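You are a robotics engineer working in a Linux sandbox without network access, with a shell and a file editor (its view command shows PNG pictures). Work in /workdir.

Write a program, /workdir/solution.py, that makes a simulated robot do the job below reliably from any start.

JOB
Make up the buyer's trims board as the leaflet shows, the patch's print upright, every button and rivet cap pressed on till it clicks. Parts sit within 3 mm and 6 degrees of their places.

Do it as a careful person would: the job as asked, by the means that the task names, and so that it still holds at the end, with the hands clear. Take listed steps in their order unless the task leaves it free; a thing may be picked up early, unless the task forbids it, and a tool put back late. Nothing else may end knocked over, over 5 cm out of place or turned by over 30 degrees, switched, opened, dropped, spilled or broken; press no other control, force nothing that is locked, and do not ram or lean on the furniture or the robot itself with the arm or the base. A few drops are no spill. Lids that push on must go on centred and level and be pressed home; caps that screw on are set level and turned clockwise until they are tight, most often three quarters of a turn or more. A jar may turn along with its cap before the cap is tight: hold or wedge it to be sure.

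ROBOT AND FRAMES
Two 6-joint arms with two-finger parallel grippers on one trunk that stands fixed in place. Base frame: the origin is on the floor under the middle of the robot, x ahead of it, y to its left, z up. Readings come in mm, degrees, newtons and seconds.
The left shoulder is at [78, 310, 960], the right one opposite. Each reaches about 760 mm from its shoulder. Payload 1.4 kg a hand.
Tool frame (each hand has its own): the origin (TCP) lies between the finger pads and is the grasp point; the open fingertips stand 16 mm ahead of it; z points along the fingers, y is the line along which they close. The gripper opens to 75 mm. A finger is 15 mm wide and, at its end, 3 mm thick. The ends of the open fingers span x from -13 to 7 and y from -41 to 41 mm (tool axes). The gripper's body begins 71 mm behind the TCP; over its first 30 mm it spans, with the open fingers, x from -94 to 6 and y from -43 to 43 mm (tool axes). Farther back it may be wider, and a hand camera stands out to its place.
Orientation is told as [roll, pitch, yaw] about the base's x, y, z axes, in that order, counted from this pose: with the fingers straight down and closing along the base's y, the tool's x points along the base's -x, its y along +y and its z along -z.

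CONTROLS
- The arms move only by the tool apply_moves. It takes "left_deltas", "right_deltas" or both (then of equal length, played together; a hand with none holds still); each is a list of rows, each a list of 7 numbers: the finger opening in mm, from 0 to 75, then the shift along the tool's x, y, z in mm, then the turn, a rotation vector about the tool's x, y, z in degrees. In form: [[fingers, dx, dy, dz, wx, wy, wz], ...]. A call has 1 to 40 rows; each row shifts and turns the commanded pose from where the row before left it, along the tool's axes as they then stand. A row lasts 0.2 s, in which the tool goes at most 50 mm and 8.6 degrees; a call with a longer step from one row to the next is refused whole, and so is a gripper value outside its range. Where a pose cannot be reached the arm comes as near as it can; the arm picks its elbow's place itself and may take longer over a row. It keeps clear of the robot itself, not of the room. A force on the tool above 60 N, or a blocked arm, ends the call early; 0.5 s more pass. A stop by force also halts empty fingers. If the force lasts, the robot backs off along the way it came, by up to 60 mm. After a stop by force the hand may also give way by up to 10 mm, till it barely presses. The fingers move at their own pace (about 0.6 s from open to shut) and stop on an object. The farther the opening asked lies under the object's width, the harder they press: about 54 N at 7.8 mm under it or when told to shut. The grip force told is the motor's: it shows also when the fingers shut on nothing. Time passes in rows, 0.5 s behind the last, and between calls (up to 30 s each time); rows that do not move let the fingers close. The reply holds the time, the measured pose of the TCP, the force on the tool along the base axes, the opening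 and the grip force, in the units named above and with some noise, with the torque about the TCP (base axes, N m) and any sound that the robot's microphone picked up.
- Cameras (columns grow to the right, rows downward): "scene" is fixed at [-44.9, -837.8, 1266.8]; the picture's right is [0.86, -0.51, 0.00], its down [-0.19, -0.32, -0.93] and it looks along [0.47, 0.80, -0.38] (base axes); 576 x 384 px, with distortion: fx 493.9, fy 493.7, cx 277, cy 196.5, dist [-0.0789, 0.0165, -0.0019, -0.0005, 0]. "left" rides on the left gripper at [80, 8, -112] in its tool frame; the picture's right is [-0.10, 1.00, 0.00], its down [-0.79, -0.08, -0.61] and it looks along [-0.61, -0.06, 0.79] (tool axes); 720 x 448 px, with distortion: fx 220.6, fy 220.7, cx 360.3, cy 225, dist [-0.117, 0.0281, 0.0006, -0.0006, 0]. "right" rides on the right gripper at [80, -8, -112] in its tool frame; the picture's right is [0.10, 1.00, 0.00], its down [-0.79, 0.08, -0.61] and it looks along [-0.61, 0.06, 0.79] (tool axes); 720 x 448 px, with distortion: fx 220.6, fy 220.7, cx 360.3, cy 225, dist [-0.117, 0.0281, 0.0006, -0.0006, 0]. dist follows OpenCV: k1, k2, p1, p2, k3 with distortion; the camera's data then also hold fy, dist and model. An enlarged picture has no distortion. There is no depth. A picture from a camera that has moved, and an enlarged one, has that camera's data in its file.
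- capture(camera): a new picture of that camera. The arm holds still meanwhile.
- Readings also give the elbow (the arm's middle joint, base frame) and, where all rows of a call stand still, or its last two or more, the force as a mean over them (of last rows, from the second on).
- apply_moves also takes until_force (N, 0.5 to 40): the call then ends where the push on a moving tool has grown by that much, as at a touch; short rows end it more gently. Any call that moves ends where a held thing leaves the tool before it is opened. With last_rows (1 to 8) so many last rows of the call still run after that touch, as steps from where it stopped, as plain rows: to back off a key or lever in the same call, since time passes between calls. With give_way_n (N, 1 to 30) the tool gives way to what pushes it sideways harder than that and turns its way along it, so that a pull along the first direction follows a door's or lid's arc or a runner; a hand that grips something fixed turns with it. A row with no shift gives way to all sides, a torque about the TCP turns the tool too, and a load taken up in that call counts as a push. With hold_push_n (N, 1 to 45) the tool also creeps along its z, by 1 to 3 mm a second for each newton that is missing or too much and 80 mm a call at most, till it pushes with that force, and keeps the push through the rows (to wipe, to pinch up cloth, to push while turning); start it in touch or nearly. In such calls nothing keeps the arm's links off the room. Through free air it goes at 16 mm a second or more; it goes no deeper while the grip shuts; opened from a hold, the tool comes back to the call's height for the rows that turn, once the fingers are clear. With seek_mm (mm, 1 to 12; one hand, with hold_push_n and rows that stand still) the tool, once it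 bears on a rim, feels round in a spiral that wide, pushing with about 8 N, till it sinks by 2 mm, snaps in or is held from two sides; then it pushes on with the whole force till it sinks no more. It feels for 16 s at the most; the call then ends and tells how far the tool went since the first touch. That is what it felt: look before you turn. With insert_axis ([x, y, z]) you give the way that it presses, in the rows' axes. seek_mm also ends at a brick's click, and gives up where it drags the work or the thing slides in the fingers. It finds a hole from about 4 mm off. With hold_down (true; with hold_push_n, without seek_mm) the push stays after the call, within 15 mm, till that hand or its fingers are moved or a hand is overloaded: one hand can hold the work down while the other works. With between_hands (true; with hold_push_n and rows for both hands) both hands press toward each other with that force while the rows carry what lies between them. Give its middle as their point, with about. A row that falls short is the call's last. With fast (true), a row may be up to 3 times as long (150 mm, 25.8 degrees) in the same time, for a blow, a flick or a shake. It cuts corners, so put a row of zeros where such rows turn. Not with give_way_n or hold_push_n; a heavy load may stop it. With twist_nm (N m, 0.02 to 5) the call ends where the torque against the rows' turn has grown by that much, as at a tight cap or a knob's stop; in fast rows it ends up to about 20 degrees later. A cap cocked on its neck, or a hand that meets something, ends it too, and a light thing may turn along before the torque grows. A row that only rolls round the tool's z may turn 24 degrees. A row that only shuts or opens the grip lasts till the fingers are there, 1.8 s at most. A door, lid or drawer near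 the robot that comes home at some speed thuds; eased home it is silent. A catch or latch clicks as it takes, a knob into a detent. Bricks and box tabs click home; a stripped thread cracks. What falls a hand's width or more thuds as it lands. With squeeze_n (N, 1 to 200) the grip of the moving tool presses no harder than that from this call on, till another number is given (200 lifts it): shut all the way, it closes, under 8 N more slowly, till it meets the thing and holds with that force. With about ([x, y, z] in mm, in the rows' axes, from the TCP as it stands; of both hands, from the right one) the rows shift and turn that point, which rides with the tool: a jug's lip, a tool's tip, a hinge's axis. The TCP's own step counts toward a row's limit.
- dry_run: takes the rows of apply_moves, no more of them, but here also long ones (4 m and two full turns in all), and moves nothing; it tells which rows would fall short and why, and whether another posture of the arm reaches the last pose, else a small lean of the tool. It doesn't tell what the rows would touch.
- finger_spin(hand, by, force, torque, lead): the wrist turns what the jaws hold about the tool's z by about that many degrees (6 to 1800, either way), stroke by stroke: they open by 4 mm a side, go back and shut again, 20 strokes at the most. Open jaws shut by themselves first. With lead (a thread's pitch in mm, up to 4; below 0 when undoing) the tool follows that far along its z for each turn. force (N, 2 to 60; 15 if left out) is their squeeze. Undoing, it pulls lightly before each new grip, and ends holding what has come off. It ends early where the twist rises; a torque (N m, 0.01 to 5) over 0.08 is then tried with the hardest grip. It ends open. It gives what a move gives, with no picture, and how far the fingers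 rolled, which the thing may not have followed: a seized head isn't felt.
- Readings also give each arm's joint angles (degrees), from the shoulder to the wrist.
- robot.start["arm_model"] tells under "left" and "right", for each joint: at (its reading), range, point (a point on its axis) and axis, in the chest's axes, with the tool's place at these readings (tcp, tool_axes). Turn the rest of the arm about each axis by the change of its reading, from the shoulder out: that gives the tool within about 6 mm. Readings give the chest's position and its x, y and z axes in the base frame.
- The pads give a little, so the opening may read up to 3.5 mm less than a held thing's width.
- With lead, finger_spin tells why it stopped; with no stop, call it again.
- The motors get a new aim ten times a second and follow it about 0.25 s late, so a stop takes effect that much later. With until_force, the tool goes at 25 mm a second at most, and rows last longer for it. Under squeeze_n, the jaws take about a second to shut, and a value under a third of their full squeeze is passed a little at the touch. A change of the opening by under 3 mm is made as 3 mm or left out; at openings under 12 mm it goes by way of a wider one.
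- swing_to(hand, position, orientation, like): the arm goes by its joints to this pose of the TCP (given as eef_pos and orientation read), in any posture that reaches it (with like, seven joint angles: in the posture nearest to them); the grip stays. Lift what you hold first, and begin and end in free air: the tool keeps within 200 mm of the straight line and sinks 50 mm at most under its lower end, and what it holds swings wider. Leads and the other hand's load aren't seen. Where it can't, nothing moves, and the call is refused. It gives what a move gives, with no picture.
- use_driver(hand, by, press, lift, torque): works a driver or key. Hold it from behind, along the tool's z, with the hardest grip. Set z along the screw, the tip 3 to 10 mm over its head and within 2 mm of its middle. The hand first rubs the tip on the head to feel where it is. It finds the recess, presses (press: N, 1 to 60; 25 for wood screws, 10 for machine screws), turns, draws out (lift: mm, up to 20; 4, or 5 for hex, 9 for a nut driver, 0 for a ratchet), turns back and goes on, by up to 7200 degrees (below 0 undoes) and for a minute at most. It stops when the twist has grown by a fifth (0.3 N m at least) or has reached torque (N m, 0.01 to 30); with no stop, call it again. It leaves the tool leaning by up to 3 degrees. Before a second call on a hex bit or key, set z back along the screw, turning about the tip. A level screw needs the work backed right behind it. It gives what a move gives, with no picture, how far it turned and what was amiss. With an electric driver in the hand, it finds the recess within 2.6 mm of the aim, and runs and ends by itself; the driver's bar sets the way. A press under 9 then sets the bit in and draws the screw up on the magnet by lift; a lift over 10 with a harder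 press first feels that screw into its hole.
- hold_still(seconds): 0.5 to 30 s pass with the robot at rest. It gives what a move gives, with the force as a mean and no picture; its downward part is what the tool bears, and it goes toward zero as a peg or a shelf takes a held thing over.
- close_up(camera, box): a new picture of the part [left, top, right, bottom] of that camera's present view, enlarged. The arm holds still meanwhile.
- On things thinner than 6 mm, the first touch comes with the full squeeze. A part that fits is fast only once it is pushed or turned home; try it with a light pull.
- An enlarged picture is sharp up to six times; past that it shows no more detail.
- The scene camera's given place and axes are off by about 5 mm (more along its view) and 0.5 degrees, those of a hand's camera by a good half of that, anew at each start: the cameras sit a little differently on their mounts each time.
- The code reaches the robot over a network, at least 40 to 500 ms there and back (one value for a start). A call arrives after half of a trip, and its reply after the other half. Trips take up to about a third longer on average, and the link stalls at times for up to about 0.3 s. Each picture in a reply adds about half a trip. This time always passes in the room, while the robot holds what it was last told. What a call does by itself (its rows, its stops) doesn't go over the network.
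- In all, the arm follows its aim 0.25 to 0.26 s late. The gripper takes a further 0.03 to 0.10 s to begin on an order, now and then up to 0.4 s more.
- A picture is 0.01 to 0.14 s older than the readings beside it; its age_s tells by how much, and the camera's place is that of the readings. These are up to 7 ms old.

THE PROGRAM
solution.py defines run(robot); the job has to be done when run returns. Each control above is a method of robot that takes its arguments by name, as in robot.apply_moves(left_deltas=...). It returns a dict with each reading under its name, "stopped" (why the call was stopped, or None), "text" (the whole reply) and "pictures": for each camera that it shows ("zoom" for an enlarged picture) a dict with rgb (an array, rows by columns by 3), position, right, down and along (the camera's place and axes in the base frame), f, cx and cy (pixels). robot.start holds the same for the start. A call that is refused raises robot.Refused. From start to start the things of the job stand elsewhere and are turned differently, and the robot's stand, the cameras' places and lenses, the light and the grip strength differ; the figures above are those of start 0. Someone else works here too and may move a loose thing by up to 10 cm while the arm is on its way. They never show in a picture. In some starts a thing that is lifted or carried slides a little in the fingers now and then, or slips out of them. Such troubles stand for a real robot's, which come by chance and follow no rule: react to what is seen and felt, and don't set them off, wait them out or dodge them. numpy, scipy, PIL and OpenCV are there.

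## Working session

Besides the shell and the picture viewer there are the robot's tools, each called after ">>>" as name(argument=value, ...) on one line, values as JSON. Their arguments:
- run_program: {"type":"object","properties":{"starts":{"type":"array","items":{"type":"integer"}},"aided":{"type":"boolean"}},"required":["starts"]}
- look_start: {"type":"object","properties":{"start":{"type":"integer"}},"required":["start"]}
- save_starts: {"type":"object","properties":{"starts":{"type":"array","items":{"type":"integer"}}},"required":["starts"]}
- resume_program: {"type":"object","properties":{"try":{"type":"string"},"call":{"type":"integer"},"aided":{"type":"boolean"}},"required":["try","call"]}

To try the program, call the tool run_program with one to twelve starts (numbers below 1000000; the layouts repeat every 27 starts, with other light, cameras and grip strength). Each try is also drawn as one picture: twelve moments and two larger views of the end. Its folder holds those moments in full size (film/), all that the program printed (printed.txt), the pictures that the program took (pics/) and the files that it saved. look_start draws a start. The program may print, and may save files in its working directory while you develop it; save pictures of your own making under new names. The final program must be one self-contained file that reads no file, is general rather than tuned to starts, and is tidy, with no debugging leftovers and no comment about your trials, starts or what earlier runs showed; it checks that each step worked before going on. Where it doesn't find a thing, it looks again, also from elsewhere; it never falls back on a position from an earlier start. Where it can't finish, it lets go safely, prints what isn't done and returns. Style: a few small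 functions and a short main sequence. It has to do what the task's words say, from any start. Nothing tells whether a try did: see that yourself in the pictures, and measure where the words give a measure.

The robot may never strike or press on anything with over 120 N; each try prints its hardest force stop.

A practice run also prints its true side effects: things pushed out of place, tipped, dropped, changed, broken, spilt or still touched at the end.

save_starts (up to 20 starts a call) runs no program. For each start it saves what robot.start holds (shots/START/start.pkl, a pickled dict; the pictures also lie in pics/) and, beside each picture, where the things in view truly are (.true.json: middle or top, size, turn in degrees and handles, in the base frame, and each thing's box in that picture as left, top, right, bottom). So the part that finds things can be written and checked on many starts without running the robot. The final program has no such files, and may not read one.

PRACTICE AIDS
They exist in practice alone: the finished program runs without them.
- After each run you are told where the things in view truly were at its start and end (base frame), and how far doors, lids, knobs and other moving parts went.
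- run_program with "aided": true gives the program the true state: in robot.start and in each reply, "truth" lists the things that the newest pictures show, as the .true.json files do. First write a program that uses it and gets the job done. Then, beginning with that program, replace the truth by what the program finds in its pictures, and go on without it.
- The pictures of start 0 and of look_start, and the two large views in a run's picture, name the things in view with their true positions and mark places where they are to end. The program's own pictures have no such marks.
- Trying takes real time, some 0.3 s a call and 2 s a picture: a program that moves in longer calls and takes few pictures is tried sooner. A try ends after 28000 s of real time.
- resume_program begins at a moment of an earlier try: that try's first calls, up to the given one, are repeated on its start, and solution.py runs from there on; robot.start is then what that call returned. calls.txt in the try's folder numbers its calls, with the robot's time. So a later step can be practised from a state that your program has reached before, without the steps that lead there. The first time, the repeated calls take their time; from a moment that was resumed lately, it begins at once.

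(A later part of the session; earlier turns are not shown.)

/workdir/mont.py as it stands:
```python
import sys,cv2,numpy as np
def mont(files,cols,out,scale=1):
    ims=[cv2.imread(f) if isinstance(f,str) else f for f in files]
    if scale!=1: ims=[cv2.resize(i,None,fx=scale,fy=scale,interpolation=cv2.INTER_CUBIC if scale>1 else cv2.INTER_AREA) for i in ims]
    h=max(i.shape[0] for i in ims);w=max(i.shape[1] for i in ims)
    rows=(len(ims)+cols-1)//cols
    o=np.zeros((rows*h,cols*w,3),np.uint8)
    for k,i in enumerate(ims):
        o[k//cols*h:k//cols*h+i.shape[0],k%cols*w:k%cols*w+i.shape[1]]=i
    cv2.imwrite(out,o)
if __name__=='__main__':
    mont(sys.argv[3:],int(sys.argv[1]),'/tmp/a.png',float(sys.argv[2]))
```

```bash
cd /workdir && cat src/e_handle.py
```

```text
# ---------------------------------------------------------------- finding, taking and setting down

PAD = np.array([3.0, 0, 12.5])
FINGER_END = np.array([(7.0, 0, 16), (-4, 0, 16)])
LIFT = 70.0
ARCH = 4.0


def surroundings(shape, frame, margin):
    outline = shape.outline + unit(shape.outline) * margin * 1.4
    return carry(frame, np.vstack([at_height(outline, z) for z in (0, shape.height)]))


def glance(arm, shape, frame, margin):
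    view = arm.look(surroundings(shape, frame, margin + 3))
    if arm.load and arm.load is not shape:
        return view.without([surroundings(arm.load, arm.tool @ arm.held, 1)])
    return view


def candidates(arm, shape, guess, reach, twist, others):
    """Places where the thing may lie, each with a view that shows it well."""
    view = glance(arm, shape, guess, reach)
    if reach <= max(shape.width / 4, 10):
        yield guess, view
    for frame in search(view.without(others), shape, guess, max(reach, 8), twist, 5):
        yield frame, view if reach < shape.width else glance(arm, shape, frame, 15).without(others)


def locate(arm, shape, guess, reach, twist=8, covers=(), others=(), play=25.0):
    """The thing's pose, looked for within reach of the guess and turned from it by twist at most.

    Others are things that it might be taken for; play tells how far its height may be off.
    """
    slack = (10, 10, play, 0.01, 0.01, 0.01) if shape.round else (30, 30, max(play, 6), 4, 4, 20)
    best, best_quality = None, 0.6
    for frame, view in candidates(arm, shape, guess, reach, twist, others):
        frame, quality = best_fit(view, shape, frame, min(reach, shape.width / 4, 12), slack, covers)
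        if twist >= 90:
            frame, quality = best_fit(view, shape, right_way_round(view, shape, frame), 3, slack, covers)
        if quality > best_quality:
            best, best_quality = frame, quality
        if quality > 0.8:
            break
    if best is None:
        raise Trouble(f"the {shape.name} is not where it was expected")
    return best


def facing(arm, shape, frame):
    """A round thing counts as turned the way that the arm points."""
    x, y = (frame[:3, 3] - arm.base)[:2]
    return pose(frame[:3, 3], np.degrees(np.arctan2(y, x))) if shape.round else frame


def grip_on(shape, yaw, tilt):
    """The tool's pose in the frame of the thing that it grips."""
    axes = hand_axes(yaw, tilt)
    return pose(shape.grip_point - axes @ PAD, axes=axes)


def overhang(grip):
    """How far the fingertips reach below the thing that they grip."""
    return max(-carry(grip, FINGER_END)[:, 2].min(), 0)


def home_in(arm, wanted, look, tolerance, points=(TIP,), height=12.0):
    """Comes down on the wanted pose, which look() sees anew each time, till the tool's points miss it by little."""
    trail = arm.trail.copy()
    for count, leniency in enumerate((1, 1.2, 1.4, 1.6, 2, 2.5, 3.2, 3.6)):
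        if length((wanted - arm.tool)[:2, 3]) > 20 and count:
            arm.rise(LIFT - 15)
            arm.travel(shifted(wanted, UP * (LIFT - 15)))
            wanted = look()
        arm.come_down(wanted, height)
        wanted = look()
        miss = length((carry(inverse(wanted) @ arm.tool, points) - points) / tolerance).max()
        say('  miss', (carry(inverse(wanted) @ arm.tool, points) - points)[0], round(miss, 2))
        arm.learn_trail(max(0.9 / (count + 1), 0.4) if miss < 5 else 0.9)
        if miss < leniency:
            return wanted
    arm.trail = trail
    raise Trouble(f"the {arm.side} hand does not come to rest where it should")


def check_load(arm):
    """Measures anew how the load sits in the fingers."""
    shape, frame = arm.load, arm.tool @ arm.held
    sideways, twist = (0.6, 0.01) if shape.round else (3, 5)
    slack = (sideways, sideways, 3, shape.tilt_slack, shape.tilt_slack, twist)
    frame, quality = best_fit(glance(arm, shape, frame, 6), shape.firm_part, frame, 3, slack)
    say(f'  held q{quality:.2f}', (inverse(arm.held) @ inverse(arm.tool) @ frame)[:3, 3], turn_of(inverse(arm.held) @ inverse(arm.tool) @ frame).round(1) if shape.tilt_slack > 1 else '', arm.width)
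    if quality < 0.5 or arm.width < shape.width - 7:
        raise Trouble(f"the {shape.name} does not sit well in the fingers")
    arm.held = inverse(arm.tool) @ frame


def pinch(arm, shape):
    """Shuts the fingers on a limp thing just so far that it arches a little."""
    asked = wanted = shape.width - 1.2
    for _ in range(5):
        arm.grip(asked + 4, shape.squeeze)
        arm.grip(asked, shape.squeeze)
        say('  pinch', round(asked, 1), arm.width)
        if abs(arm.width - wanted) < 0.75:
            return
        asked += (wanted - arm.width) / 2


def close_on(arm, shape, frame, grip, look):
    """Grips the thing, over which the hand already hovers. look(frame) sees its pose anew."""
    def wanted(height):
        nonlocal frame
        frame = facing(arm, shape, look(frame))
        return shifted(frame @ grip, UP * height)

    clear = shape.height - shape.grip_point[2] + 12
    tips = [PAD + (0, side * shape.width / 2, 0) for side in (-1, 1)]
    arm.grip(min(shape.width + 16, OPEN))
    above = home_in(arm, shifted(facing(arm, shape, frame) @ grip, UP * clear), lambda: wanted(clear), 3, tips)
    home_in(arm, shifted(above, -UP * clear), lambda: wanted(0), (1.8, 2.2, 1.2), tips, clear + 10)
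    before = arm.read
    arm.rise(3)
    if shape.limp:
        pinch(arm, shape)
    else:
        arm.grip(0, shape.squeeze)
    say('  gripped', (arm.read - before)[:3, 3], arm.width)
    return frame


def take(arm, shape, frame, grip, play):
    frame = close_on(arm, shape, frame, grip, lambda guess: locate(arm, shape, guess, 8, play=play))
    if arm.width < shape.width - 7:
        raise Trouble(f"the fingers missed the {shape.name}")
    place = carry(inverse(arm.tool), frame[:3, 3] + UP * ARCH * shape.limp)
    arm.load, arm.held = shape, pose(place * (1, 0, 1), axes=grip[:3, :3].T)
    arm.rise(LIFT)


def lower_onto(arm, seat, look, peg):
    """Lowers the load till its holes are over the pegs of the seat, whose pose look() sees anew.

    The camera judges distance worst, so further tries aim a little nearer and farther.
    """
    def above(seat):
        return shifted(facing(arm, shape, seat), UP * (peg + 2.5) + ahead * nudge) @ inverse(arm.held)

    shape, ahead = arm.load, unit(np.cross(arm.tool[:3, 1], UP))
    check_load(arm)
    for nudge in (0, 0, 1.2, -1.2):
        wanted = home_in(arm, above(seat), lambda: above(look()), (0.9, 0.9, 2), carry(arm.held, shape.holes))
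        sink = peg + 3 - overhang(inverse(arm.held))
        arm.come_down(shifted(wanted, -UP * sink), sink + 12)
        if arm.clicked:
            return
        seat = look()
        check_load(arm)
        miss = carry(inverse(seat) @ arm.tool @ arm.held, shape.holes) - shape.holes
        say('  lowered', miss[sorted({0, len(miss) - 1})].ravel(), round(overhang(inverse(arm.held)), 1), arm.clicked or '')
        if arm.clicked or miss[:, 2].max() < peg - min(1.8, sink - 4.5) and length(miss[:, :2]).max() < 2.2:
            return
    raise Trouble(f"the {shape.name} does not go over its pins")


def push_home(arm, forces):
    """Presses straight down where the hand rests, harder and harder till a click is heard."""
    rest = arm.aim
    with contextlib.suppress(Trouble):
        for force in itertools.takewhile(lambda _: not arm.clicked, forces):
            arm.follow(line(arm.aim, arm.bearing(rest, -UP * force), 4), 2)
            say('  push', force, arm.force, arm.read[:3, 3])
    if arm.aim is not rest:
        arm.follow(line(arm.aim, arm.bearing(rest, -UP * 3 * arm.clicked), 6))


def touch_down(arm, tool):
    """Lowers the hand, from a little above the pose, till it bears on something."""
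    arm.come_down(shifted(tool, UP * 18))
    free_lag = (arm.read - arm.aim)[2, 3]
    for _ in range(14):
        arm.follow(line(arm.aim, shifted(arm.aim, -UP * 4), 2))
        if (arm.read - arm.aim)[2, 3] > free_lag + 4:
            return


def let_go(arm):
    width, arm.load = max(arm.width, arm.load.width), None
    arm.grip(width + 3)
    arm.grip(min(width + 10, OPEN))
    arm.rise(45)
```

```bash
cd /workdir && cat src/f_job.py dbg.py ed.py mk.sh
```

```text
# ---------------------------------------------------------------- the bench

TILTS = np.arange(0, 41, 5)
OUT_OF_REACH = 1000.0
DETOUR = 35.0
CARD_HEIGHT = 11.5
CELL = 5.0
TABLE, STANDS = "table", (BOARD, REST, TRAY)


class Part:
    """A thing to mount. It lies at `slot` in the frame of `stand` and belongs at `seat` on the board."""

    def __init__(self, shape, stand, slot, seat, peg, colour=None):
        self.shape, self.stand, self.slot, self.seat, self.peg = shape, stand, pose(slot), pose(seat), peg
        self.tone = shape.tone if colour is None else tone(colour)
        self.clicks = seat[2] > 0
        self.loose = self.seated = self.done = False


def leaflet():
    """The parts in the order in which they go on."""
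    samples = [(POCKET, (62, -36), (22, -24)), (PATCH, (62, 53), (55, 55)), (ZIP, (-19, 0), (-40, 6)), (FLY, (-83, 0), (-94, 6))]
    buttons = zip((GOLD, SILVER, BLACK, RED), (25, -75, 75, -25), (60, 24, -12, -48))
    caps = zip([(-75, -5), (-25, -5), (25, -5), (75, -5), (-25, 50), (25, 50)],
               [(-40, 73), (-40, -61), (26.5, 55), (83.5, 55), (3, -6), (41, -6)])
    spools = [(-75, -6, (170, 115, 30)), (75, -54, (35, 60, 100))]
    return ([Part(shape, REST, (*slot, 17), (*seat, 0), 9.6) for shape, slot, seat in samples]
            + [Part(shape, TRAY, (x, -60, 17.5), (-94, y, 4), 5.6) for shape, x, y in buttons]
            + [Part(CAP, TRAY, (*slot, 17.4), (*seat, 4), 5.6) for slot, seat in caps]
            + [Part(SPOOL, TRAY, (x, 50, 10.5), (92, y, 0), 27, colour) for x, y, colour in spools])


def gap_to(stand, frame, points):
    return (abs(carry(inverse(frame), points)[..., :2]) - stand.outline.max(0)).max(-1)


class Bench:
    """The arms, the parts, and where the board and the two trays were last seen."""

    def __init__(self, robot):
        self.arms = [Arm(robot, "left"), Arm(robot, "right")]
        self.parts, self.places, self.busy = leaflet(), {TABLE: pose()}, None
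        self.slid = {BOARD: np.zeros(3), REST: np.zeros(3)}
        self.tried, self.choice = {}, None

    def place_of(self, part):
        return self.places[part.stand] @ part.slot

    def stand_under(self, frame):
        return next((stand for stand in STANDS if gap_to(stand, self.places[stand], frame[:3, 3]) < 0), TABLE)

    def engage(self, arm):
        """Makes this the working arm and draws the other one back."""
        if self.busy not in (None, arm):
            outward = np.sign(self.busy.base[1])
            self.busy.travel(pose(self.busy.base + (190, outward * 160, 40), axes=hand_axes(outward * 40, 10)))
        self.busy = arm
        return arm

    def overlook(self, place, choice=0):
        """Brings a camera high over the place, at one of several viewpoints, and returns its arm."""
        arms = sorted(self.arms, key=lambda arm: (not arm.load, length((place - arm.base)[:2])))
        arm = self.engage(arms[0])
        ahead, aside, height = [(210, 0, 50), (280, 90, 20), (260, -90, 0)][choice]
        viewpoint = arm.base + (ahead, np.clip(place[1] + aside - arm.base[1], -300, 300), height)
        x, y = (place - viewpoint)[:2]
        if arm.opening < OPEN and not arm.load:
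            arm.grip(OPEN)
        arm.travel(pose(viewpoint, axes=hand_axes(np.degrees(np.arctan2(y, max(x, 0) + 150)), 12)))
        return arm

    def see(self, stand, reach=8):
        """The stand's pose in a new picture from the working arm, which is levelled by it."""
        covers = [surroundings(part.shape, part.slot, 1) for part in self.parts if part.stand is stand]
        try:
            frame = locate(self.busy, stand, self.places[stand], reach, 8 + reach / 5, covers)
            self.places[stand] = self.busy.level(frame)
        except Trouble:
            if reach > 100:
                raise
            return self.see(stand, 130 if reach > 8 else 35)
        return self.places[stand]

    def survey(self):
        """Finds the board, then the sample rest to its left and the rivet tray to its right."""
        self.seek(BOARD, pose(np.mean([arm.base for arm in self.arms], axis=0) + (400, 10, -210)), 320)
        beside = self.places[BOARD][:3, 3] - UP * CARD_HEIGHT
        for stand, side in ((REST, 1), (TRAY, -1)):
            self.seek(stand, pose(beside + (0, side * 290, 0)), 220)
        say('survey', [(self.places[s][:3, 3].round(), round(yaw_of(self.places[s]))) for s in self.places])
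        self.sort_colours()

    def seek(self, stand, guess, reach):
        """Looks for the stand from one viewpoint after the other, each time more widely."""
        for choice in range(3):
            view = glance(self.overlook(guess[:3, 3], choice), stand, guess, reach + 80 * choice)
            for rough in search(view, stand, guess, reach + 80 * choice, 90, 5):
                merit, self.places[stand] = self.orient(stand, rough)
                if merit > 1.35:
                    return self.see(stand)
        raise Lost(f"the {stand.name} is not to be seen")

    def orient(self, stand, rough):
        """Of the four ways round that the stand may lie, the one where edges and colours suit best, with its merit."""
        def colours(frame):
            if stand is BOARD:
                return mark_contrast(view, stand, frame)
            return np.mean([colour_match(view, part.shape, frame @ part.slot) for part in self.parts if part.stand is stand])

        view = glance(self.busy, stand, rough, 40)
        fits = [best_fit(view, stand, start, 12, (30, 30, 25, 4, 4, 20))
                for yaw in range(0, 360, 90) for start in search(view, stand, rough @ pose(yaw=yaw), 40, 8)]
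        say('orient', np.array([(f[1], colours(f[0])) for f in fits]).ravel())
        return max([(quality + colours(frame), frame) for frame, quality in fits], key=lambda result: result[0], default=(0, rough))

    def sort_colours(self):
        """Tells by their colours which button and which spool waits where on the tray."""
        tray = self.places[TRAY]
        view = glance(self.busy, TRAY, tray, 10)
        towards = unit(carry(inverse(tray), view.camera[:3, 3]) * (1, 1, 0))
        for shapes, patch in (((GOLD, SILVER, BLACK, RED), at_height(circle(5.5, 12), 10)),
                              ((SPOOL,), [towards * 12 + UP * z for z in range(8, 24)])):
            group = [part for part in self.parts if part.shape in shapes]
            seen = [(part.slot, tone(view.colours(view.project(carry(tray @ part.slot, patch))[None]).mean((0, 1))))
                    for part in group]
            say('tones', np.array([t for _, t in seen]).ravel())
            best = min(itertools.permutations(seen), key=lambda order: sum(
                length((shade - part.tone) / (1, 0.15, 0.15)) ** 2 for part, (_, shade) in zip(group, order)))
            for part, (slot, _) in zip(group, best):
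                if part.slot is not slot: say('SWAPPED', part.shape.name)
                part.slot = slot

    def bare_table(self, stand):
        """Points on the table round the stand, at which of them nothing is seen to stand, and their gaps to the stand."""
        arm = self.overlook(self.places[stand][:3, 3])
        frame = self.see(stand, 35)
        steps = np.arange(-400, 401, CELL)
        points = at_height(np.stack(np.meshgrid(steps, steps), -1), -CARD_HEIGHT * (stand is BOARD)) + frame[:3, 3]
        gap = gap_to(stand, frame, points)
        bare = np.zeros(gap.shape, bool)
        for opening in (0, OPEN):
            view = glance(arm, stand, frame, 300)
            pixels = view.project(points)
            tones, shown = cv2.medianBlur(tone(view.colours(pixels)), 3), view.shows(pixels)
            table = np.median(tones[shown & (gap > 20) & (gap < 90)], axis=0)
            bare |= shown & (likeness(tones, table, (0.6, 0.03, 0.035)) > 0.5)
            if arm.load:
                break
            arm.grip(opening, 20)
        _dump('bare', rgb=view.colours(pixels).astype(np.uint8), bare=bare, gap=gap)
        return points, bare, gap

    def efforts(self, shape, frame, lying=False):
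        """For each arm and each way to grip the thing at this pose, how awkward that is.

        Fingers that cannot reach below a flat thing hold it well only when they stand nearly upright.
        """
        shallow = shape.limp or lying and not shape.round
        leaning = (abs(TILTS - 6) / 5) ** 2 * (3 if lying else 1) if shallow else (abs(TILTS - 8) / 12) ** 3
        slant = np.add.outer(np.abs(shape.grip_yaws) / 10 * shape.round, leaning).ravel()
        rows = []
        for arm in self.arms:
            tools = facing(arm, shape, levelled(frame)) @ grips(shape)
            room = np.minimum(arm.leeway(tools) - 8, arm.leeway(shifted(tools, UP * LIFT)))
            rows.append(np.where(room > 0, slant + (25 / (room.clip(0) + 2)) ** 2, OUT_OF_REACH))
        return np.array(rows)

    def ends(self, part, places):
        return (self.efforts(part.shape, places[part.stand] @ part.slot, part.loose),
                self.efforts(part.shape, places[BOARD] @ part.seat))

    def work_left(self, places):
        """How awkward the parts that are still to be mounted are, with the stands at these places."""
        pairs = [self.ends(part, places) for part in self.parts if not part.done]
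        return sum(min((start + end).min(), start.min() + end.min() + DETOUR) for start, end in pairs)

    def easiest(self, shape, efforts):
        """The arm and the grip of least effort. Grips that this step has tried already count as harder."""
        if efforts.min() >= OUT_OF_REACH:
            raise Trouble("neither arm reaches there")
        tries = self.tried.setdefault(shape, np.zeros((2, len(shape.grip_yaws))))
        self.choice = arm, way = np.unravel_index((efforts + 3 * tries.repeat(len(TILTS), 1) ** 2).argmin(), efforts.shape)
        tries[arm, way // len(TILTS)] += 1
        say('  grip', self.arms[arm].side, 'yaw', shape.grip_yaws[way // len(TILTS)], 'tilt', TILTS[way % len(TILTS)], round(efforts[arm, way], 1))
        return self.engage(self.arms[arm]), grips(shape)[way]

    def handle(self, stand):
        """What the stand is slid by: the board's middle pin, or the block on which the pocket lay."""
        return ({BOARD: CAPPED_PIN, REST: BLOCK} if self.parts[0].done else {BOARD: PIN}).get(stand)

    def slide_efforts(self, stand, way):
        return sum(self.efforts(self.handle(stand), shifted(self.places[stand], part * way)) for part in (0, 1))

    def best_way(self, stand, cost):
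        """The shift of least cost by which an arm can slide the stand over bare table."""
        points, bare, gap = self.bare_table(stand)
        obstacles = cv2.morphologyEx(np.uint8(~bare & (gap > 22)), cv2.MORPH_OPEN, np.ones((7, 7)))
        room = cv2.erode(cv2.distanceTransform(1 - obstacles, cv2.DIST_L2, 3) * CELL, np.uint8(gap < 0))
        middle = np.array(gap.shape) // 2
        best, least = np.zeros(3), cost(np.zeros(3))
        for cell in np.argwhere(room[::4, ::4] > CELL) * 4:
            way = points[tuple(cell)] - points[tuple(middle)]
            space = room[tuple(np.int32(np.linspace(middle, cell, 20)).T)].min()
            if space > CELL and length(way) < 230 and self.slide_efforts(stand, way).min() < OUT_OF_REACH:
                total = cost(way) + 300 / min(space, 25)
                if total < least:
                    best, least = way, total
        return best

    def draw_near(self, stand):
        """Slides the stand to where the arms reach its parts, if that is worth it."""
        def work(way):
            return self.work_left({**self.places, stand: shifted(self.places[stand], way)}) + length(way) / 3

        worth = work(np.zeros(3)) - DETOUR
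        if self.handle(stand) and worth > 0 and min(map(work, at_height([*circle(60, 8), *circle(140, 8)], 0))) < worth:
            say('===== work', stand.name, round(worth + DETOUR))
            self.slide(stand, self.best_way(stand, work))

    def put_back(self, stand):
        if length(self.slid[stand]) > 25:
            say('===== put back', stand.name, self.slid[stand])
            self.slide(stand, self.best_way(stand, lambda way: 2 * length(way + self.slid[stand])))

    def slide(self, stand, way):
        """Slides the stand by its handle, as far as it follows."""
        say('  way', way)
        if not way.any():
            return
        handle = self.handle(stand)
        arm, grip = self.easiest(handle, self.slide_efforts(stand, way))
        arm.travel(shifted(levelled(self.places[stand]) @ grip, UP * LIFT))
        start = close_on(arm, handle, self.see(stand, 35), grip, lambda _: self.see(stand))[:3, 3]
        earlier = self.slid[stand]
        for step in line(arm.aim, shifted(arm.aim, way + 40 * unit(way)), 15):
            pad = carry(arm.tool, PAD)
            arm.follow(line(arm.aim, arm.bearing(step, -UP * 5), 5))
            self.places[stand] = shifted(self.places[stand], carry(arm.tool, PAD) - pad)
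            slip = carry(arm.tool, PAD) - carry(self.see(stand, 35), handle.grip_point)
            moved = (self.places[stand][:3, 3] - start) * (1, 1, 0)
            self.slid[stand] = earlier + moved
            say('  slide', slip, moved, round(yaw_of(self.places[stand])), arm.force)
            if length(slip) > 10 or moved @ unit(way) > length(way) - 3:
                break
        say('  slid', moved, slip, round(yaw_of(self.places[stand])), arm.force)
        arm.follow(line(arm.aim, arm.read, 5))
        arm.grip(handle.width + 14)
        arm.rise(LIFT)
        self.see(stand, 35)

    def free_spot(self, shape, start, end):
        """A pose on bare table that suits a grip from start and another one on to end."""
        points, bare, _ = self.bare_table(BOARD)
        room = cv2.distanceTransform(np.uint8(bare), cv2.DIST_L2, 3) * CELL
        places = [place for place in points[::5, ::5][room[::5, ::5] > shape.width / 2 + 15]
                  if min(length((place - arm.base)[:2]) for arm in self.arms) < 480]
        best, least = None, OUT_OF_REACH
        for place, yaw in itertools.product(places, range(0, 1 if shape.round else 360, 20)):
            spot = pose(place, yaw)
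            cells = (carry(spot, shape.cloud if shape.round else shape.points) - points[0, 0])[:, 1::-1] / CELL
            space = room[tuple(np.int32(cells.round()).clip(0, len(room) - 1).T)].min()
            if space > 12:
                effort = ((start + 3 * self.efforts(shape, spot)).min() + (3 * self.efforts(shape, spot, True) + end).min()
                          + 200 / min(space, 50) + length(place - self.places[BOARD][:3, 3]) / 50)
                if effort < least:
                    best, least = spot, effort
        if best is None:
            raise Trouble(f"there is no room to set the {shape.name} down")
        say('spot', best[:3, 3], round(yaw_of(best)), least, len(places))
        return best

    def fetch(self, part, efforts):
        """Picks the part up with the easiest grip."""
        shape, frame = part.shape, self.place_of(part)
        arm, grip = self.easiest(shape, efforts)
        arm.travel(shifted(facing(arm, shape, frame) @ grip, UP * LIFT))
        arm.grip(OPEN)
        if shape.round and part.stand is not TABLE:
            frame = self.see(part.stand, 35) @ part.slot
        else:
            frame = locate(arm, shape, frame, 40, 25, others=self.look_alikes(part), play=18)
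            if right_way_round(glance(arm, shape, frame, 5), shape, frame) is not frame:
                part.loose = True
                raise Trouble(f"the {shape.name} lies the other way round")
        if part.loose or shape.limp:
            grip = shifted(grip, UP * max(overhang(grip) - 0.3, 0))
        take(arm, shape, frame, grip, 6 if part.loose else 0.35)

    def release(self, part):
        """Opens the fingers and notes that the part lies about where they held it."""
        part.stand, part.slot, part.loose = TABLE, levelled(self.busy.tool @ self.busy.held), True
        let_go(self.busy)

    def lay_down(self, part, spot):
        """Sets the load down on the table."""
        arm = self.busy
        tool = facing(arm, part.shape, spot) @ inverse(arm.held)
        arm.travel(shifted(tool, UP * (LIFT + 10)))
        touch_down(arm, tool)
        self.release(part)

    def put_aside(self, part):
        """Sets the load down wherever the grip on it allows."""
        start, end = self.ends(part, self.places)
        start[:] = OUT_OF_REACH
        start[self.choice] = 0
        self.lay_down(part, self.free_spot(part.shape, start, end.clip(0, 100)))

    def set_on(self, part):
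        """Sets the load on its seat."""
        arm = self.busy
        seat = facing(arm, part.shape, levelled(self.places[BOARD]) @ part.seat)
        tool = seat @ inverse(arm.held)
        arm.check_reach(tool)
        arm.travel(shifted(tool, UP * LIFT))
        lower_onto(arm, self.see(BOARD, 35) @ part.seat, lambda: self.see(BOARD) @ part.seat, part.peg)
        if part.clicks:
            push_home(arm, (4, 9, 15))
        self.release(part)

    def check_seat(self, part):
        """Notes whether the part is home, by its click or by sight, and else whether it is on its pegs."""
        arm, shape = self.busy, part.shape
        part.stand, part.slot, part.seated, part.done = BOARD, part.seat, False, part.clicks and arm.clicked
        if not part.done:
            board = self.see(BOARD)
            part.slot = inverse(board) @ locate(arm, shape, board @ part.seat, 4, play=6)
            miss = carry(inverse(part.seat) @ part.slot, shape.holes) - shape.holes
            say('  seat', miss[sorted({0, len(miss) - 1})].ravel(), arm.clicked or '')
            part.seated = length(miss[:, :2]).max() < (3.5 if shape.round else 2.5)
            part.done = arm.clicked if part.clicks else part.seated and miss[:, 2].max() < (4 if shape.round else 2)
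        arm.clicked = False

    def press(self, part):
        """Presses a part that sits on its pegs home with the shut fingertips, at or beside its highest hole."""
        shape = part.shape
        heights = carry(inverse(part.seat) @ part.slot, shape.holes)[:, 2]
        hole = shape.holes[heights.argmax()]
        top = pose(carry(part.seat, hole + 15 * unit(shape.holes.mean(0) - hole) + UP * shape.height))
        arm, grip = self.easiest(CAP, self.efforts(CAP, self.places[BOARD] @ top))
        tool = facing(arm, CAP, self.places[BOARD] @ top) @ grip
        height = heights.max() + (4 if shape.round else 7)

        def above(board):
            return pose((board @ top)[:3, 3] + UP * height - tool[:3, :3] @ TIP, axes=tool[:3, :3])

        arm.travel(shifted(tool, UP * LIFT))
        arm.grip(0, 20)
        arm.clicked = False
        wanted = home_in(arm, above(self.see(BOARD, 35)), lambda: above(self.see(BOARD)), (1.2, 1.2, 3))
        arm.come_down(shifted(wanted, -UP * (height + 2)), height + 14)
        push_home(arm, (5, 10, 16, 24, 33, 42, 49, 55) if part.clicks else (4,))
        arm.rise(45)

    def move(self, part):
        """Picks the part up for its seat or, if no one grip serves for that, carries it to a free spot on the way."""
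        for stand in self.slid:
            self.draw_near(stand)
        start, end = self.ends(part, self.places)
        if (start + end).min() <= start.min() + end.min() + DETOUR:
            return self.fetch(part, start + end)
        spot = self.free_spot(part.shape, start, end)
        self.fetch(part, start + self.efforts(part.shape, spot) * 3)
        self.lay_down(part, spot)

    def look_alikes(self, part):
        return [surroundings(other.shape, self.place_of(other), 3) for other in self.parts
                if other is not part and other.shape.round and part.shape.round]

    def hunt(self, part):
        """Looks for a part that may have strayed: where it was last, then all over the bench."""
        last = self.place_of(part)
        regions = [(last[:3, 3], 130)] + [(self.places[stand][:3, 3], 280) for stand in STANDS]
        for choice, (middle, reach) in itertools.product(range(3), regions):
            arm = self.overlook(middle, choice)
            distances = {stand: length((self.places[stand][:3, 3] - middle)[:2]) for stand in STANDS}
            for stand in sorted(STANDS, key=distances.get)[1::-1]:
                with contextlib.suppress(Trouble):
                    self.see(stand, 35)
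            height = self.places[stand][2, 3] - CARD_HEIGHT * (stand is BOARD) + (8 if part.loose else part.slot[2, 3])
            with contextlib.suppress(Trouble):
                frame = locate(arm, part.shape, pose((*middle[:2], height)), reach, 180,
                               others=self.look_alikes(part), play=0.01 if part.shape.round else 12)
                say('  hunted', (frame - self.place_of(part))[:3, 3], round(yaw_of(frame)), round(slope_of(frame)))
                if part.loose or length((frame - self.place_of(part))[:2, 3]) > 12:
                    part.stand, part.loose = self.stand_under(frame), True
                    part.slot = inverse(self.places[part.stand]) @ frame
                return
        raise Lost(f"the {part.shape.name} is nowhere to be seen")

    def lift_clear(self):
        """Raises the working hand over the things, open unless it holds a loose part."""
        arm = self.busy
        if arm.load and arm.clicked:
            let_go(arm)
        if not arm.load and arm.opening < arm.width - 1:
            arm.grip(min(arm.width + 12, OPEN))
        height = self.places[BOARD][2, 3] + LIFT + 20 - arm.aim[2, 3]
        if height > 5:
            arm.rise(height)

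    def take_stock(self, part, failures):
        """After a step that failed, finds out anew where the board and the part are."""
        arm = self.busy
        if arm.load and arm.width < 3:
            self.release(part)
        self.overlook(self.places[BOARD][:3, 3], (failures - 1) % 3)
        self.see(BOARD, 35)
        if arm.load and failures > 1:
            self.put_aside(part)
            self.lift_clear()
        if not arm.load and not part.seated:
            self.hunt(part)

    def next_step(self, part):
        if self.busy.load:
            self.set_on(part)
        elif part.seated:
            self.press(part)
        else:
            return self.move(part)
        self.check_seat(part)

    def mount(self, part):
        """Works on the part, step by step, till it is home."""
        say('=====', part.shape.name, part.seat[:2, 3])
        self.tried, failures = {}, 0
        for _ in range(24):
            try:
                self.lift_clear()
                if self.busy.clicked:
                    self.check_seat(part)
                if part.done:
                    return
                if failures:
                    self.take_stock(part, failures)
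                self.next_step(part)
                failures = 0
            except Trouble as trouble:
                say('TROUBLE', trouble)
                failures += 1
        raise Lost(f"the {part.shape.name} cannot be got home")

    def clicks_missing(self):
        return sum(part.clicks and part.done for part in self.parts) > sum(arm.clicks for arm in self.arms)

    def press_popped(self):
        """If a snap was heard to pop open later on, presses the parts once more till it clicks again."""
        for part in sorted(self.parts, key=lambda part: length(part.seat[:2, 3])):
            if part.clicks and part.done and self.clicks_missing():
                say('===== again', part.shape.name)
                with contextlib.suppress(Trouble):
                    self.press(part)
                self.lift_clear()

    def clear_up(self):
        """Sets any load down, slides the stands back and draws the arms clear."""
        def unload():
            if self.busy.load:
                self.put_aside(next(part for part in self.parts if not part.done))

        self.tried = {}
        for step in (unload, self.press_popped, lambda: self.put_back(REST), lambda: self.put_back(BOARD),
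                     self.press_popped, lambda: self.engage(None)):
            for _ in range(3):
                with contextlib.suppress(Trouble):
                    self.lift_clear()
                    step()
                    break


@functools.cache
def grips(shape):
    return np.array([grip_on(shape, yaw, tilt) for yaw in shape.grip_yaws for tilt in TILTS])


def make_up(bench):
    for arm in bench.arms:
        bench.engage(arm).calibrate()
    bench.survey()
    try:
        for part in bench.parts:
            bench.mount(part)
    finally:
        bench.clear_up()


def run(robot):
    bench = Bench(robot)
    try:
        make_up(bench)
    except (Trouble, Lost) as reason:
        print("Stopped:", reason)
    left = [part.shape.name for part in bench.parts if not part.done] + ["a snap that popped"] * bench.clicks_missing()
    print("Not done: " + ", ".join(left) if left else "The board is made up.")


import pickle as _pk, time as _tm, collections as _co
np.set_printoptions(precision=2, suppress=True, linewidth=250)
_log = open("log.txt", "w")
_n = [0, 0]
def say(*a): print(f"[{_n[0]}/{_n[1]}]", *a, file=_log, flush=True)
def _dump(tag, **k): _pk.dump(k, open(f"{tag}{_n[0]:04d}.pkl", "wb"))
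_fit = best_fit
def best_fit(view, shape, frame, reach, *a, **k):
    T, q = _fit(view, shape, frame, reach, *a, **k)
    _n[0] += 1
    _dump("fit", views=[dict(png=cv2.imencode('.jpg', v.raw, [1, 97, cv2.IMWRITE_JPEG_SAMPLING_FACTOR, cv2.IMWRITE_JPEG_SAMPLING_FACTOR_444])[1], f=v.focal, c=v.middle, camera=v.camera, free=cv2.imencode('.png', np.uint8(v.free))[1]) for v in [view]],
          name=shape.name, T0=frame, T=T, q=q, reach=reach, a=a)
    return T, q
_vi = View.__init__
def _init(self, picture, camera):
    _vi(self, picture, camera); self.raw = picture["rgb"]
View.__init__ = _init
_KNOWN = ("time_s", "_eef_pos", "_orientation", "_contact_force", "_mean force", "_ft_torque", "_grip_width", "_grip_force", "_joint angles", "_elbow", "joints allow", "chest", "stops so far")
_T = _co.Counter()
class _Robot:
    def __init__(self, r): self.r, self.start, self.Refused = r, r.start, r.Refused
    def __getattr__(self, name):
        def call(**k):
            t = _tm.time(); _n[1] += 1
            if _n[1] > 1700: raise RuntimeError('too many calls')
            reply = getattr(self.r, name)(**k); _T[name] += _tm.time() - t; _T['n_' + name] += 1
            odd = [x for x in reply.get("text", "").split("\n") if x.strip() and not any(k in x.split(":")[0] for k in _KNOWN)]
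            if odd and (name == "apply_moves" or "heard" in reply["text"] or reply.get("stopped")): say("TEXT", name, " | ".join(odd)[:300])
            return reply
        return call
_run = run
def run(robot):
    t = _tm.time()
    try: _run(_Robot(robot))
    except Exception:
        import traceback; tb = traceback.format_exc(); say(tb); print("CRASH", tb[-250:])
    finally: say("TIME", round(_tm.time() - t), {k: round(v) for k, v in _T.items()})
_mount = Bench.mount
def _m(self, part):
    try: _mount(self, part)
    except Lost as e:
        say('GIVEN UP', e); print('GIVEN UP', e)
        if self.busy.load: self.put_aside(part)
        if not part.shape.round: raise
Bench.mount = _m
_ti = Trouble.__init__
def _t(self, *a):
    _ti(self, *a)
    if 'expected' not in str(a): say('  (trouble)', str(a[0])[:60])
Trouble.__init__ = _t
_lag = open("lag.txt", "w")
def _dump_lag(side, lag): print(_n[0], int(side == "left"), *lag.round(2), file=_lag, flush=True)
import glob
def rep(a,b,n=1):
    hits=[f for f in sorted(glob.glob('/workdir/src/*.py')) if a in open(f).read()]
    assert len(hits)==1,(hits,a)
    s=open(hits[0]).read();assert s.count(a)==n,(s.count(a),a)
    open(hits[0],'w').write(s.replace(a,b))
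def block(start,end,b):
    hits=[f for f in sorted(glob.glob('/workdir/src/*.py')) if start in open(f).read()]
    assert len(hits)==1,(hits,start)
    s=open(hits[0]).read();assert s.count(start)==1;i=s.index(start);j=s.index(end,i+1) if end else len(s)
    open(hits[0],'w').write(s[:i]+b+s[j:])
cat src/[a-f]_*.py $1 dbg.py > solution.py
```

```bash
cd /workdir && cp -r src src_ctx6 && cat runs/040_start123/log.txt | cut -c1-250 | tail -40; ls runs/040_start123/pics | head -60; cat w.py; cat t10.py
```

```text
[0/4] calib [0.17 0.07 0.31] [0.01]
[0/8] calib [0.16 0.06 0.33] [0.01]
[0/12] calib [0.12 0.07 0.39] [0.02]
[0/16] calib [0.06 0.06 0.41] [0.]
[0/22] calib [-0.03 -0.95  0.72] [0.06]
[0/26] calib [-0.15 -0.96  0.9 ] [0.05]
[0/30] calib [-0.16 -0.97  0.93] [0.05]
[0/34] calib [-0.18 -0.98  0.91] [0.05]
[4/40] orient [0.33 0.27 0.95 0.81 0.36 0.48 0.6  0.16]
[9/45] orient [0.43 0.22 0.42 0.12 0.43 0.11 0.42 0.25]
[13/46] orient [0.51 0.15 0.5  0.15 0.51 0.15 0.5  0.15]
[17/47] orient [0.53 0.14 0.5  0.15 0.53 0.14 0.5  0.14]
[21/48] orient [0.29 0.22 0.45 0.35 0.29 0.33 0.45 0.26]
[23/49] orient [0.08 0.15 0.08 0.15]
[27/53] orient [0.52 0.21 0.37 0.19 0.52 0.4  0.37 0.37]
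[31/54] orient [0.39 0.27 0.43 0.2  0.39 0.25 0.43 0.17]
[35/55] orient [0.66 0.12 0.81 0.14 0.66 0.15 0.81 0.13]
[39/56] orient [0.55 0.15 0.5  0.16 0.55 0.15 0.5  0.15]
[43/57] orient [0.64 0.25 0.67 0.15 0.64 0.09 0.67 0.16]
[47/61] orient [0.71 0.12 0.61 0.18 0.71 0.16 0.61 0.11]
[51/62] orient [0.48 0.21 0.59 0.16 0.48 0.11 0.59 0.25]
[55/63] orient [0.41 0.27 0.24 0.18 0.41 0.32 0.24 0.21]
[59/64] orient [0.48 0.15 0.47 0.16 0.48 0.15 0.47 0.15]
[63/65] orient [0.92 0.14 0.98 0.19 0.92 0.15 0.98 0.14]
[63/65] TIME 73 {'swing_to': 11, 'n_swing_to': 14, 'apply_moves': 6, 'n_apply_moves': 14, 'close_up': 28, 'n_close_up': 37}
000_left.json
000_left.png
000_right.json
000_right.png
000_scene.json
000_scene.png
003_zoom.json
003_zoom.png
004_zoom.json
004_zoom.png
007_zoom.json
007_zoom.png
008_zoom.json
008_zoom.png
012_zoom.json
012_zoom.png
013_zoom.json
013_zoom.png
016_zoom.json
016_zoom.png
017_zoom.json
017_zoom.png
023_zoom.json
023_zoom.png
024_zoom.json
024_zoom.png
027_zoom.json
027_zoom.png
028_zoom.json
028_zoom.png
032_zoom.json
032_zoom.png
033_zoom.json
033_zoom.png
036_zoom.json
036_zoom.png
037_zoom.json
037_zoom.png
043_zoom.json
043_zoom.png
044_zoom.json
044_zoom.png
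045_zoom.json
045_zoom.png
049_zoom.json
049_zoom.png
050_zoom.json
050_zoom.png
051_zoom.json
051_zoom.png
052_zoom.json
052_zoom.png
054_zoom.json
054_zoom.png
055_zoom.json
055_zoom.png
059_zoom.json
059_zoom.png
060_zoom.json
060_zoom.png
from v import *
r=sys.argv[1] if sys.argv[1]!='.' else None;vs=[]
for grp in sys.argv[2:]:
    v=None
    for n in grp.split(','):
        d=loadfit(int(n),r);v=v or d['views'][0];draw(v,d['shape'],d['T0'],(255,255,0));draw(v,d['shape'],d['T']);print(n,d['name'],round(d['q'],2),d['T0'][:3,3].round(),round(yaw_of(d['T0'])),d['T'][:3,3].round(),round(yaw_of(d['T'])),round(slope_of(d['T']),1))
    v.im[cv2.dilate(v.free,np.ones((2,2)))>v.free]=(255,0,0);vs.append(v)
show(vs,min(len(vs),2),1)
from v import *
def meta(r):
    out=[]
    for f in sorted(glob.glob(rundir(r)+'/fit*.pkl')):
        d=pickle.load(open(f,'rb'));out.append((int(f[-8:-4]),d['name'],d['T0'],d['T'],d['q'],d['a'],d['views'][0]['camera']))
    return out
if __name__=='__main__':
  for r in sys.argv[1:]:
    m=meta(r);print(r)
    for i in range(1,len(m)):
        if m[i-1][1]=='rivet board' and SH[m[i][1]].round:
            j=i
            while j+1<len(m) and m[j+1][1]==m[i][1] and m[j+1][5][0][0]==10: j+=1
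            print('  ',m[i][0],m[i][1][:6],(m[i][3]-m[i][2])[:3,3].round(1),round(m[i][4],2),'| end-tray',(m[j][3]-m[i][2])[:3,3].round(1),round(m[j][4],2))
```

```bash
cd /workdir && cat v.py; python3 mont.py 3 1 runs/040_start123/pics/049_zoom.png runs/040_start123/pics/059_zoom.png $(ls runs/040_start123/pics/0[67]*_zoom.png | sed -n 5p) runs/040_start123/pics/000_scene.png runs/040_start123/pics/000_left.png; ls runs/040_start123/pics/0[67]*_zoom.png
```

```text
import pickle,glob,time
exec(''.join(open(f).read() for f in sorted(glob.glob('/workdir/src/[a-c]_*.py'))))
from mont import mont
np.set_printoptions(precision=2,suppress=True,linewidth=200)
def cam(p):
    U,_,V=np.linalg.svd(np.array([p['right'],p['down'],p['along']]).T);return pose(p['position'],axes=U@V)
def mk(p): v=View(p,cam(p));v.im=p['rgb'].copy();return v
def draw(v,shape,T,col=(255,0,255)):
    _,P,_=shape.contour(carry(inverse(T),v.camera[:3,3]))
    for u in v.project(carry(T,P)):
        if abs(u).max()<3000: cv2.circle(v.im,(int(u[0]*16),int(u[1]*16)),8,col,-1,cv2.LINE_AA,4)
def show(vs,cols=3,s=.85): mont([v.im[::-1,::-1,::-1] for v in vs],cols,'/tmp/a.png',s)
import os,sys
SH={s.name:s for s in list(globals().values()) if isinstance(s,Shape)}
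def rundir(r=None):
    ds=sorted(glob.glob('/workdir/runs/*'+(str(r) if r else '')+('*' if r and '_' not in str(r) and len(str(r))==3 else '')));return ds[-1]
def loadfit(n,r=None):
    d=pickle.load(open(f'{rundir(r)}/fit{n:04d}.pkl','rb'));vs=[]
    for x in d['views']:
        im=cv2.imdecode(x['png'],1);v=View(dict(rgb=im,f=x['f'],cx=x['c'][0],cy=x['c'][1]),x['camera']);v.free=np.float32(cv2.imdecode(x['free'],0));v.im=im;vs.append(v)
    d['views']=vs;d['shape']=SH[d['name']];return d
def crop(v,s,T,size=300,label='',fill=.6,mask=True):
    Q,P,_=s.contour(carry(inverse(T),v.camera[:3,3]));u=v.project(carry(T,np.vstack([P,Q])));uc=u.clip(0,v.im.shape[1::-1]);c=(uc.min(0)+uc.max(0))/2;sc=size*(fill if s.round else .92)/max(np.ptp(uc,axis=0).max(),20)
    M=np.array([[-sc,0,size/2+sc*c[0]],[0,-sc,size/2+sc*c[1]]]);im=cv2.warpAffine(v.im,M,(size,size),flags=cv2.INTER_CUBIC)
    if mask:
        m=cv2.warpAffine(v.free,M,(size,size))>.5;im[cv2.dilate(np.uint8(m),np.ones((2,2)))>m]=(255,255,0)
    for p in u@M[:,:2].T+M[:,2]:
        if abs(p).max()<2000: cv2.circle(im,(int(p[0]*16),int(p[1]*16)),10,(0,255,255),-1,cv2.LINE_AA,4)
    cv2.putText(im,label,(3,14),0,.5,(255,0,255),1)
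    return im[:,:,::-1]
if __name__=='__main__':
    r=sys.argv[1] if sys.argv[1]!='.' else None;size=int(sys.argv[2]);out=[]
    for n in sys.argv[3:]:
        d=loadfit(int(n),r);out.append(crop(d['views'][-1],d['shape'],d['T'],size,f"{n} q{d['q']:.2f}"))
    mont(out,min(len(out),1800//size),'/tmp/a.png')
runs/040_start123/pics/060_zoom.png
runs/040_start123/pics/061_zoom.png
runs/040_start123/pics/062_zoom.png
runs/040_start123/pics/063_zoom.png
runs/040_start123/pics/064_zoom.png
runs/040_start123/pics/068_zoom.png
runs/040_start123/pics/069_zoom.png
runs/040_start123/pics/070_zoom.png
runs/040_start123/pics/072_zoom.png
runs/040_start123/pics/073_zoom.png
runs/040_start123/pics/074_zoom.png
```

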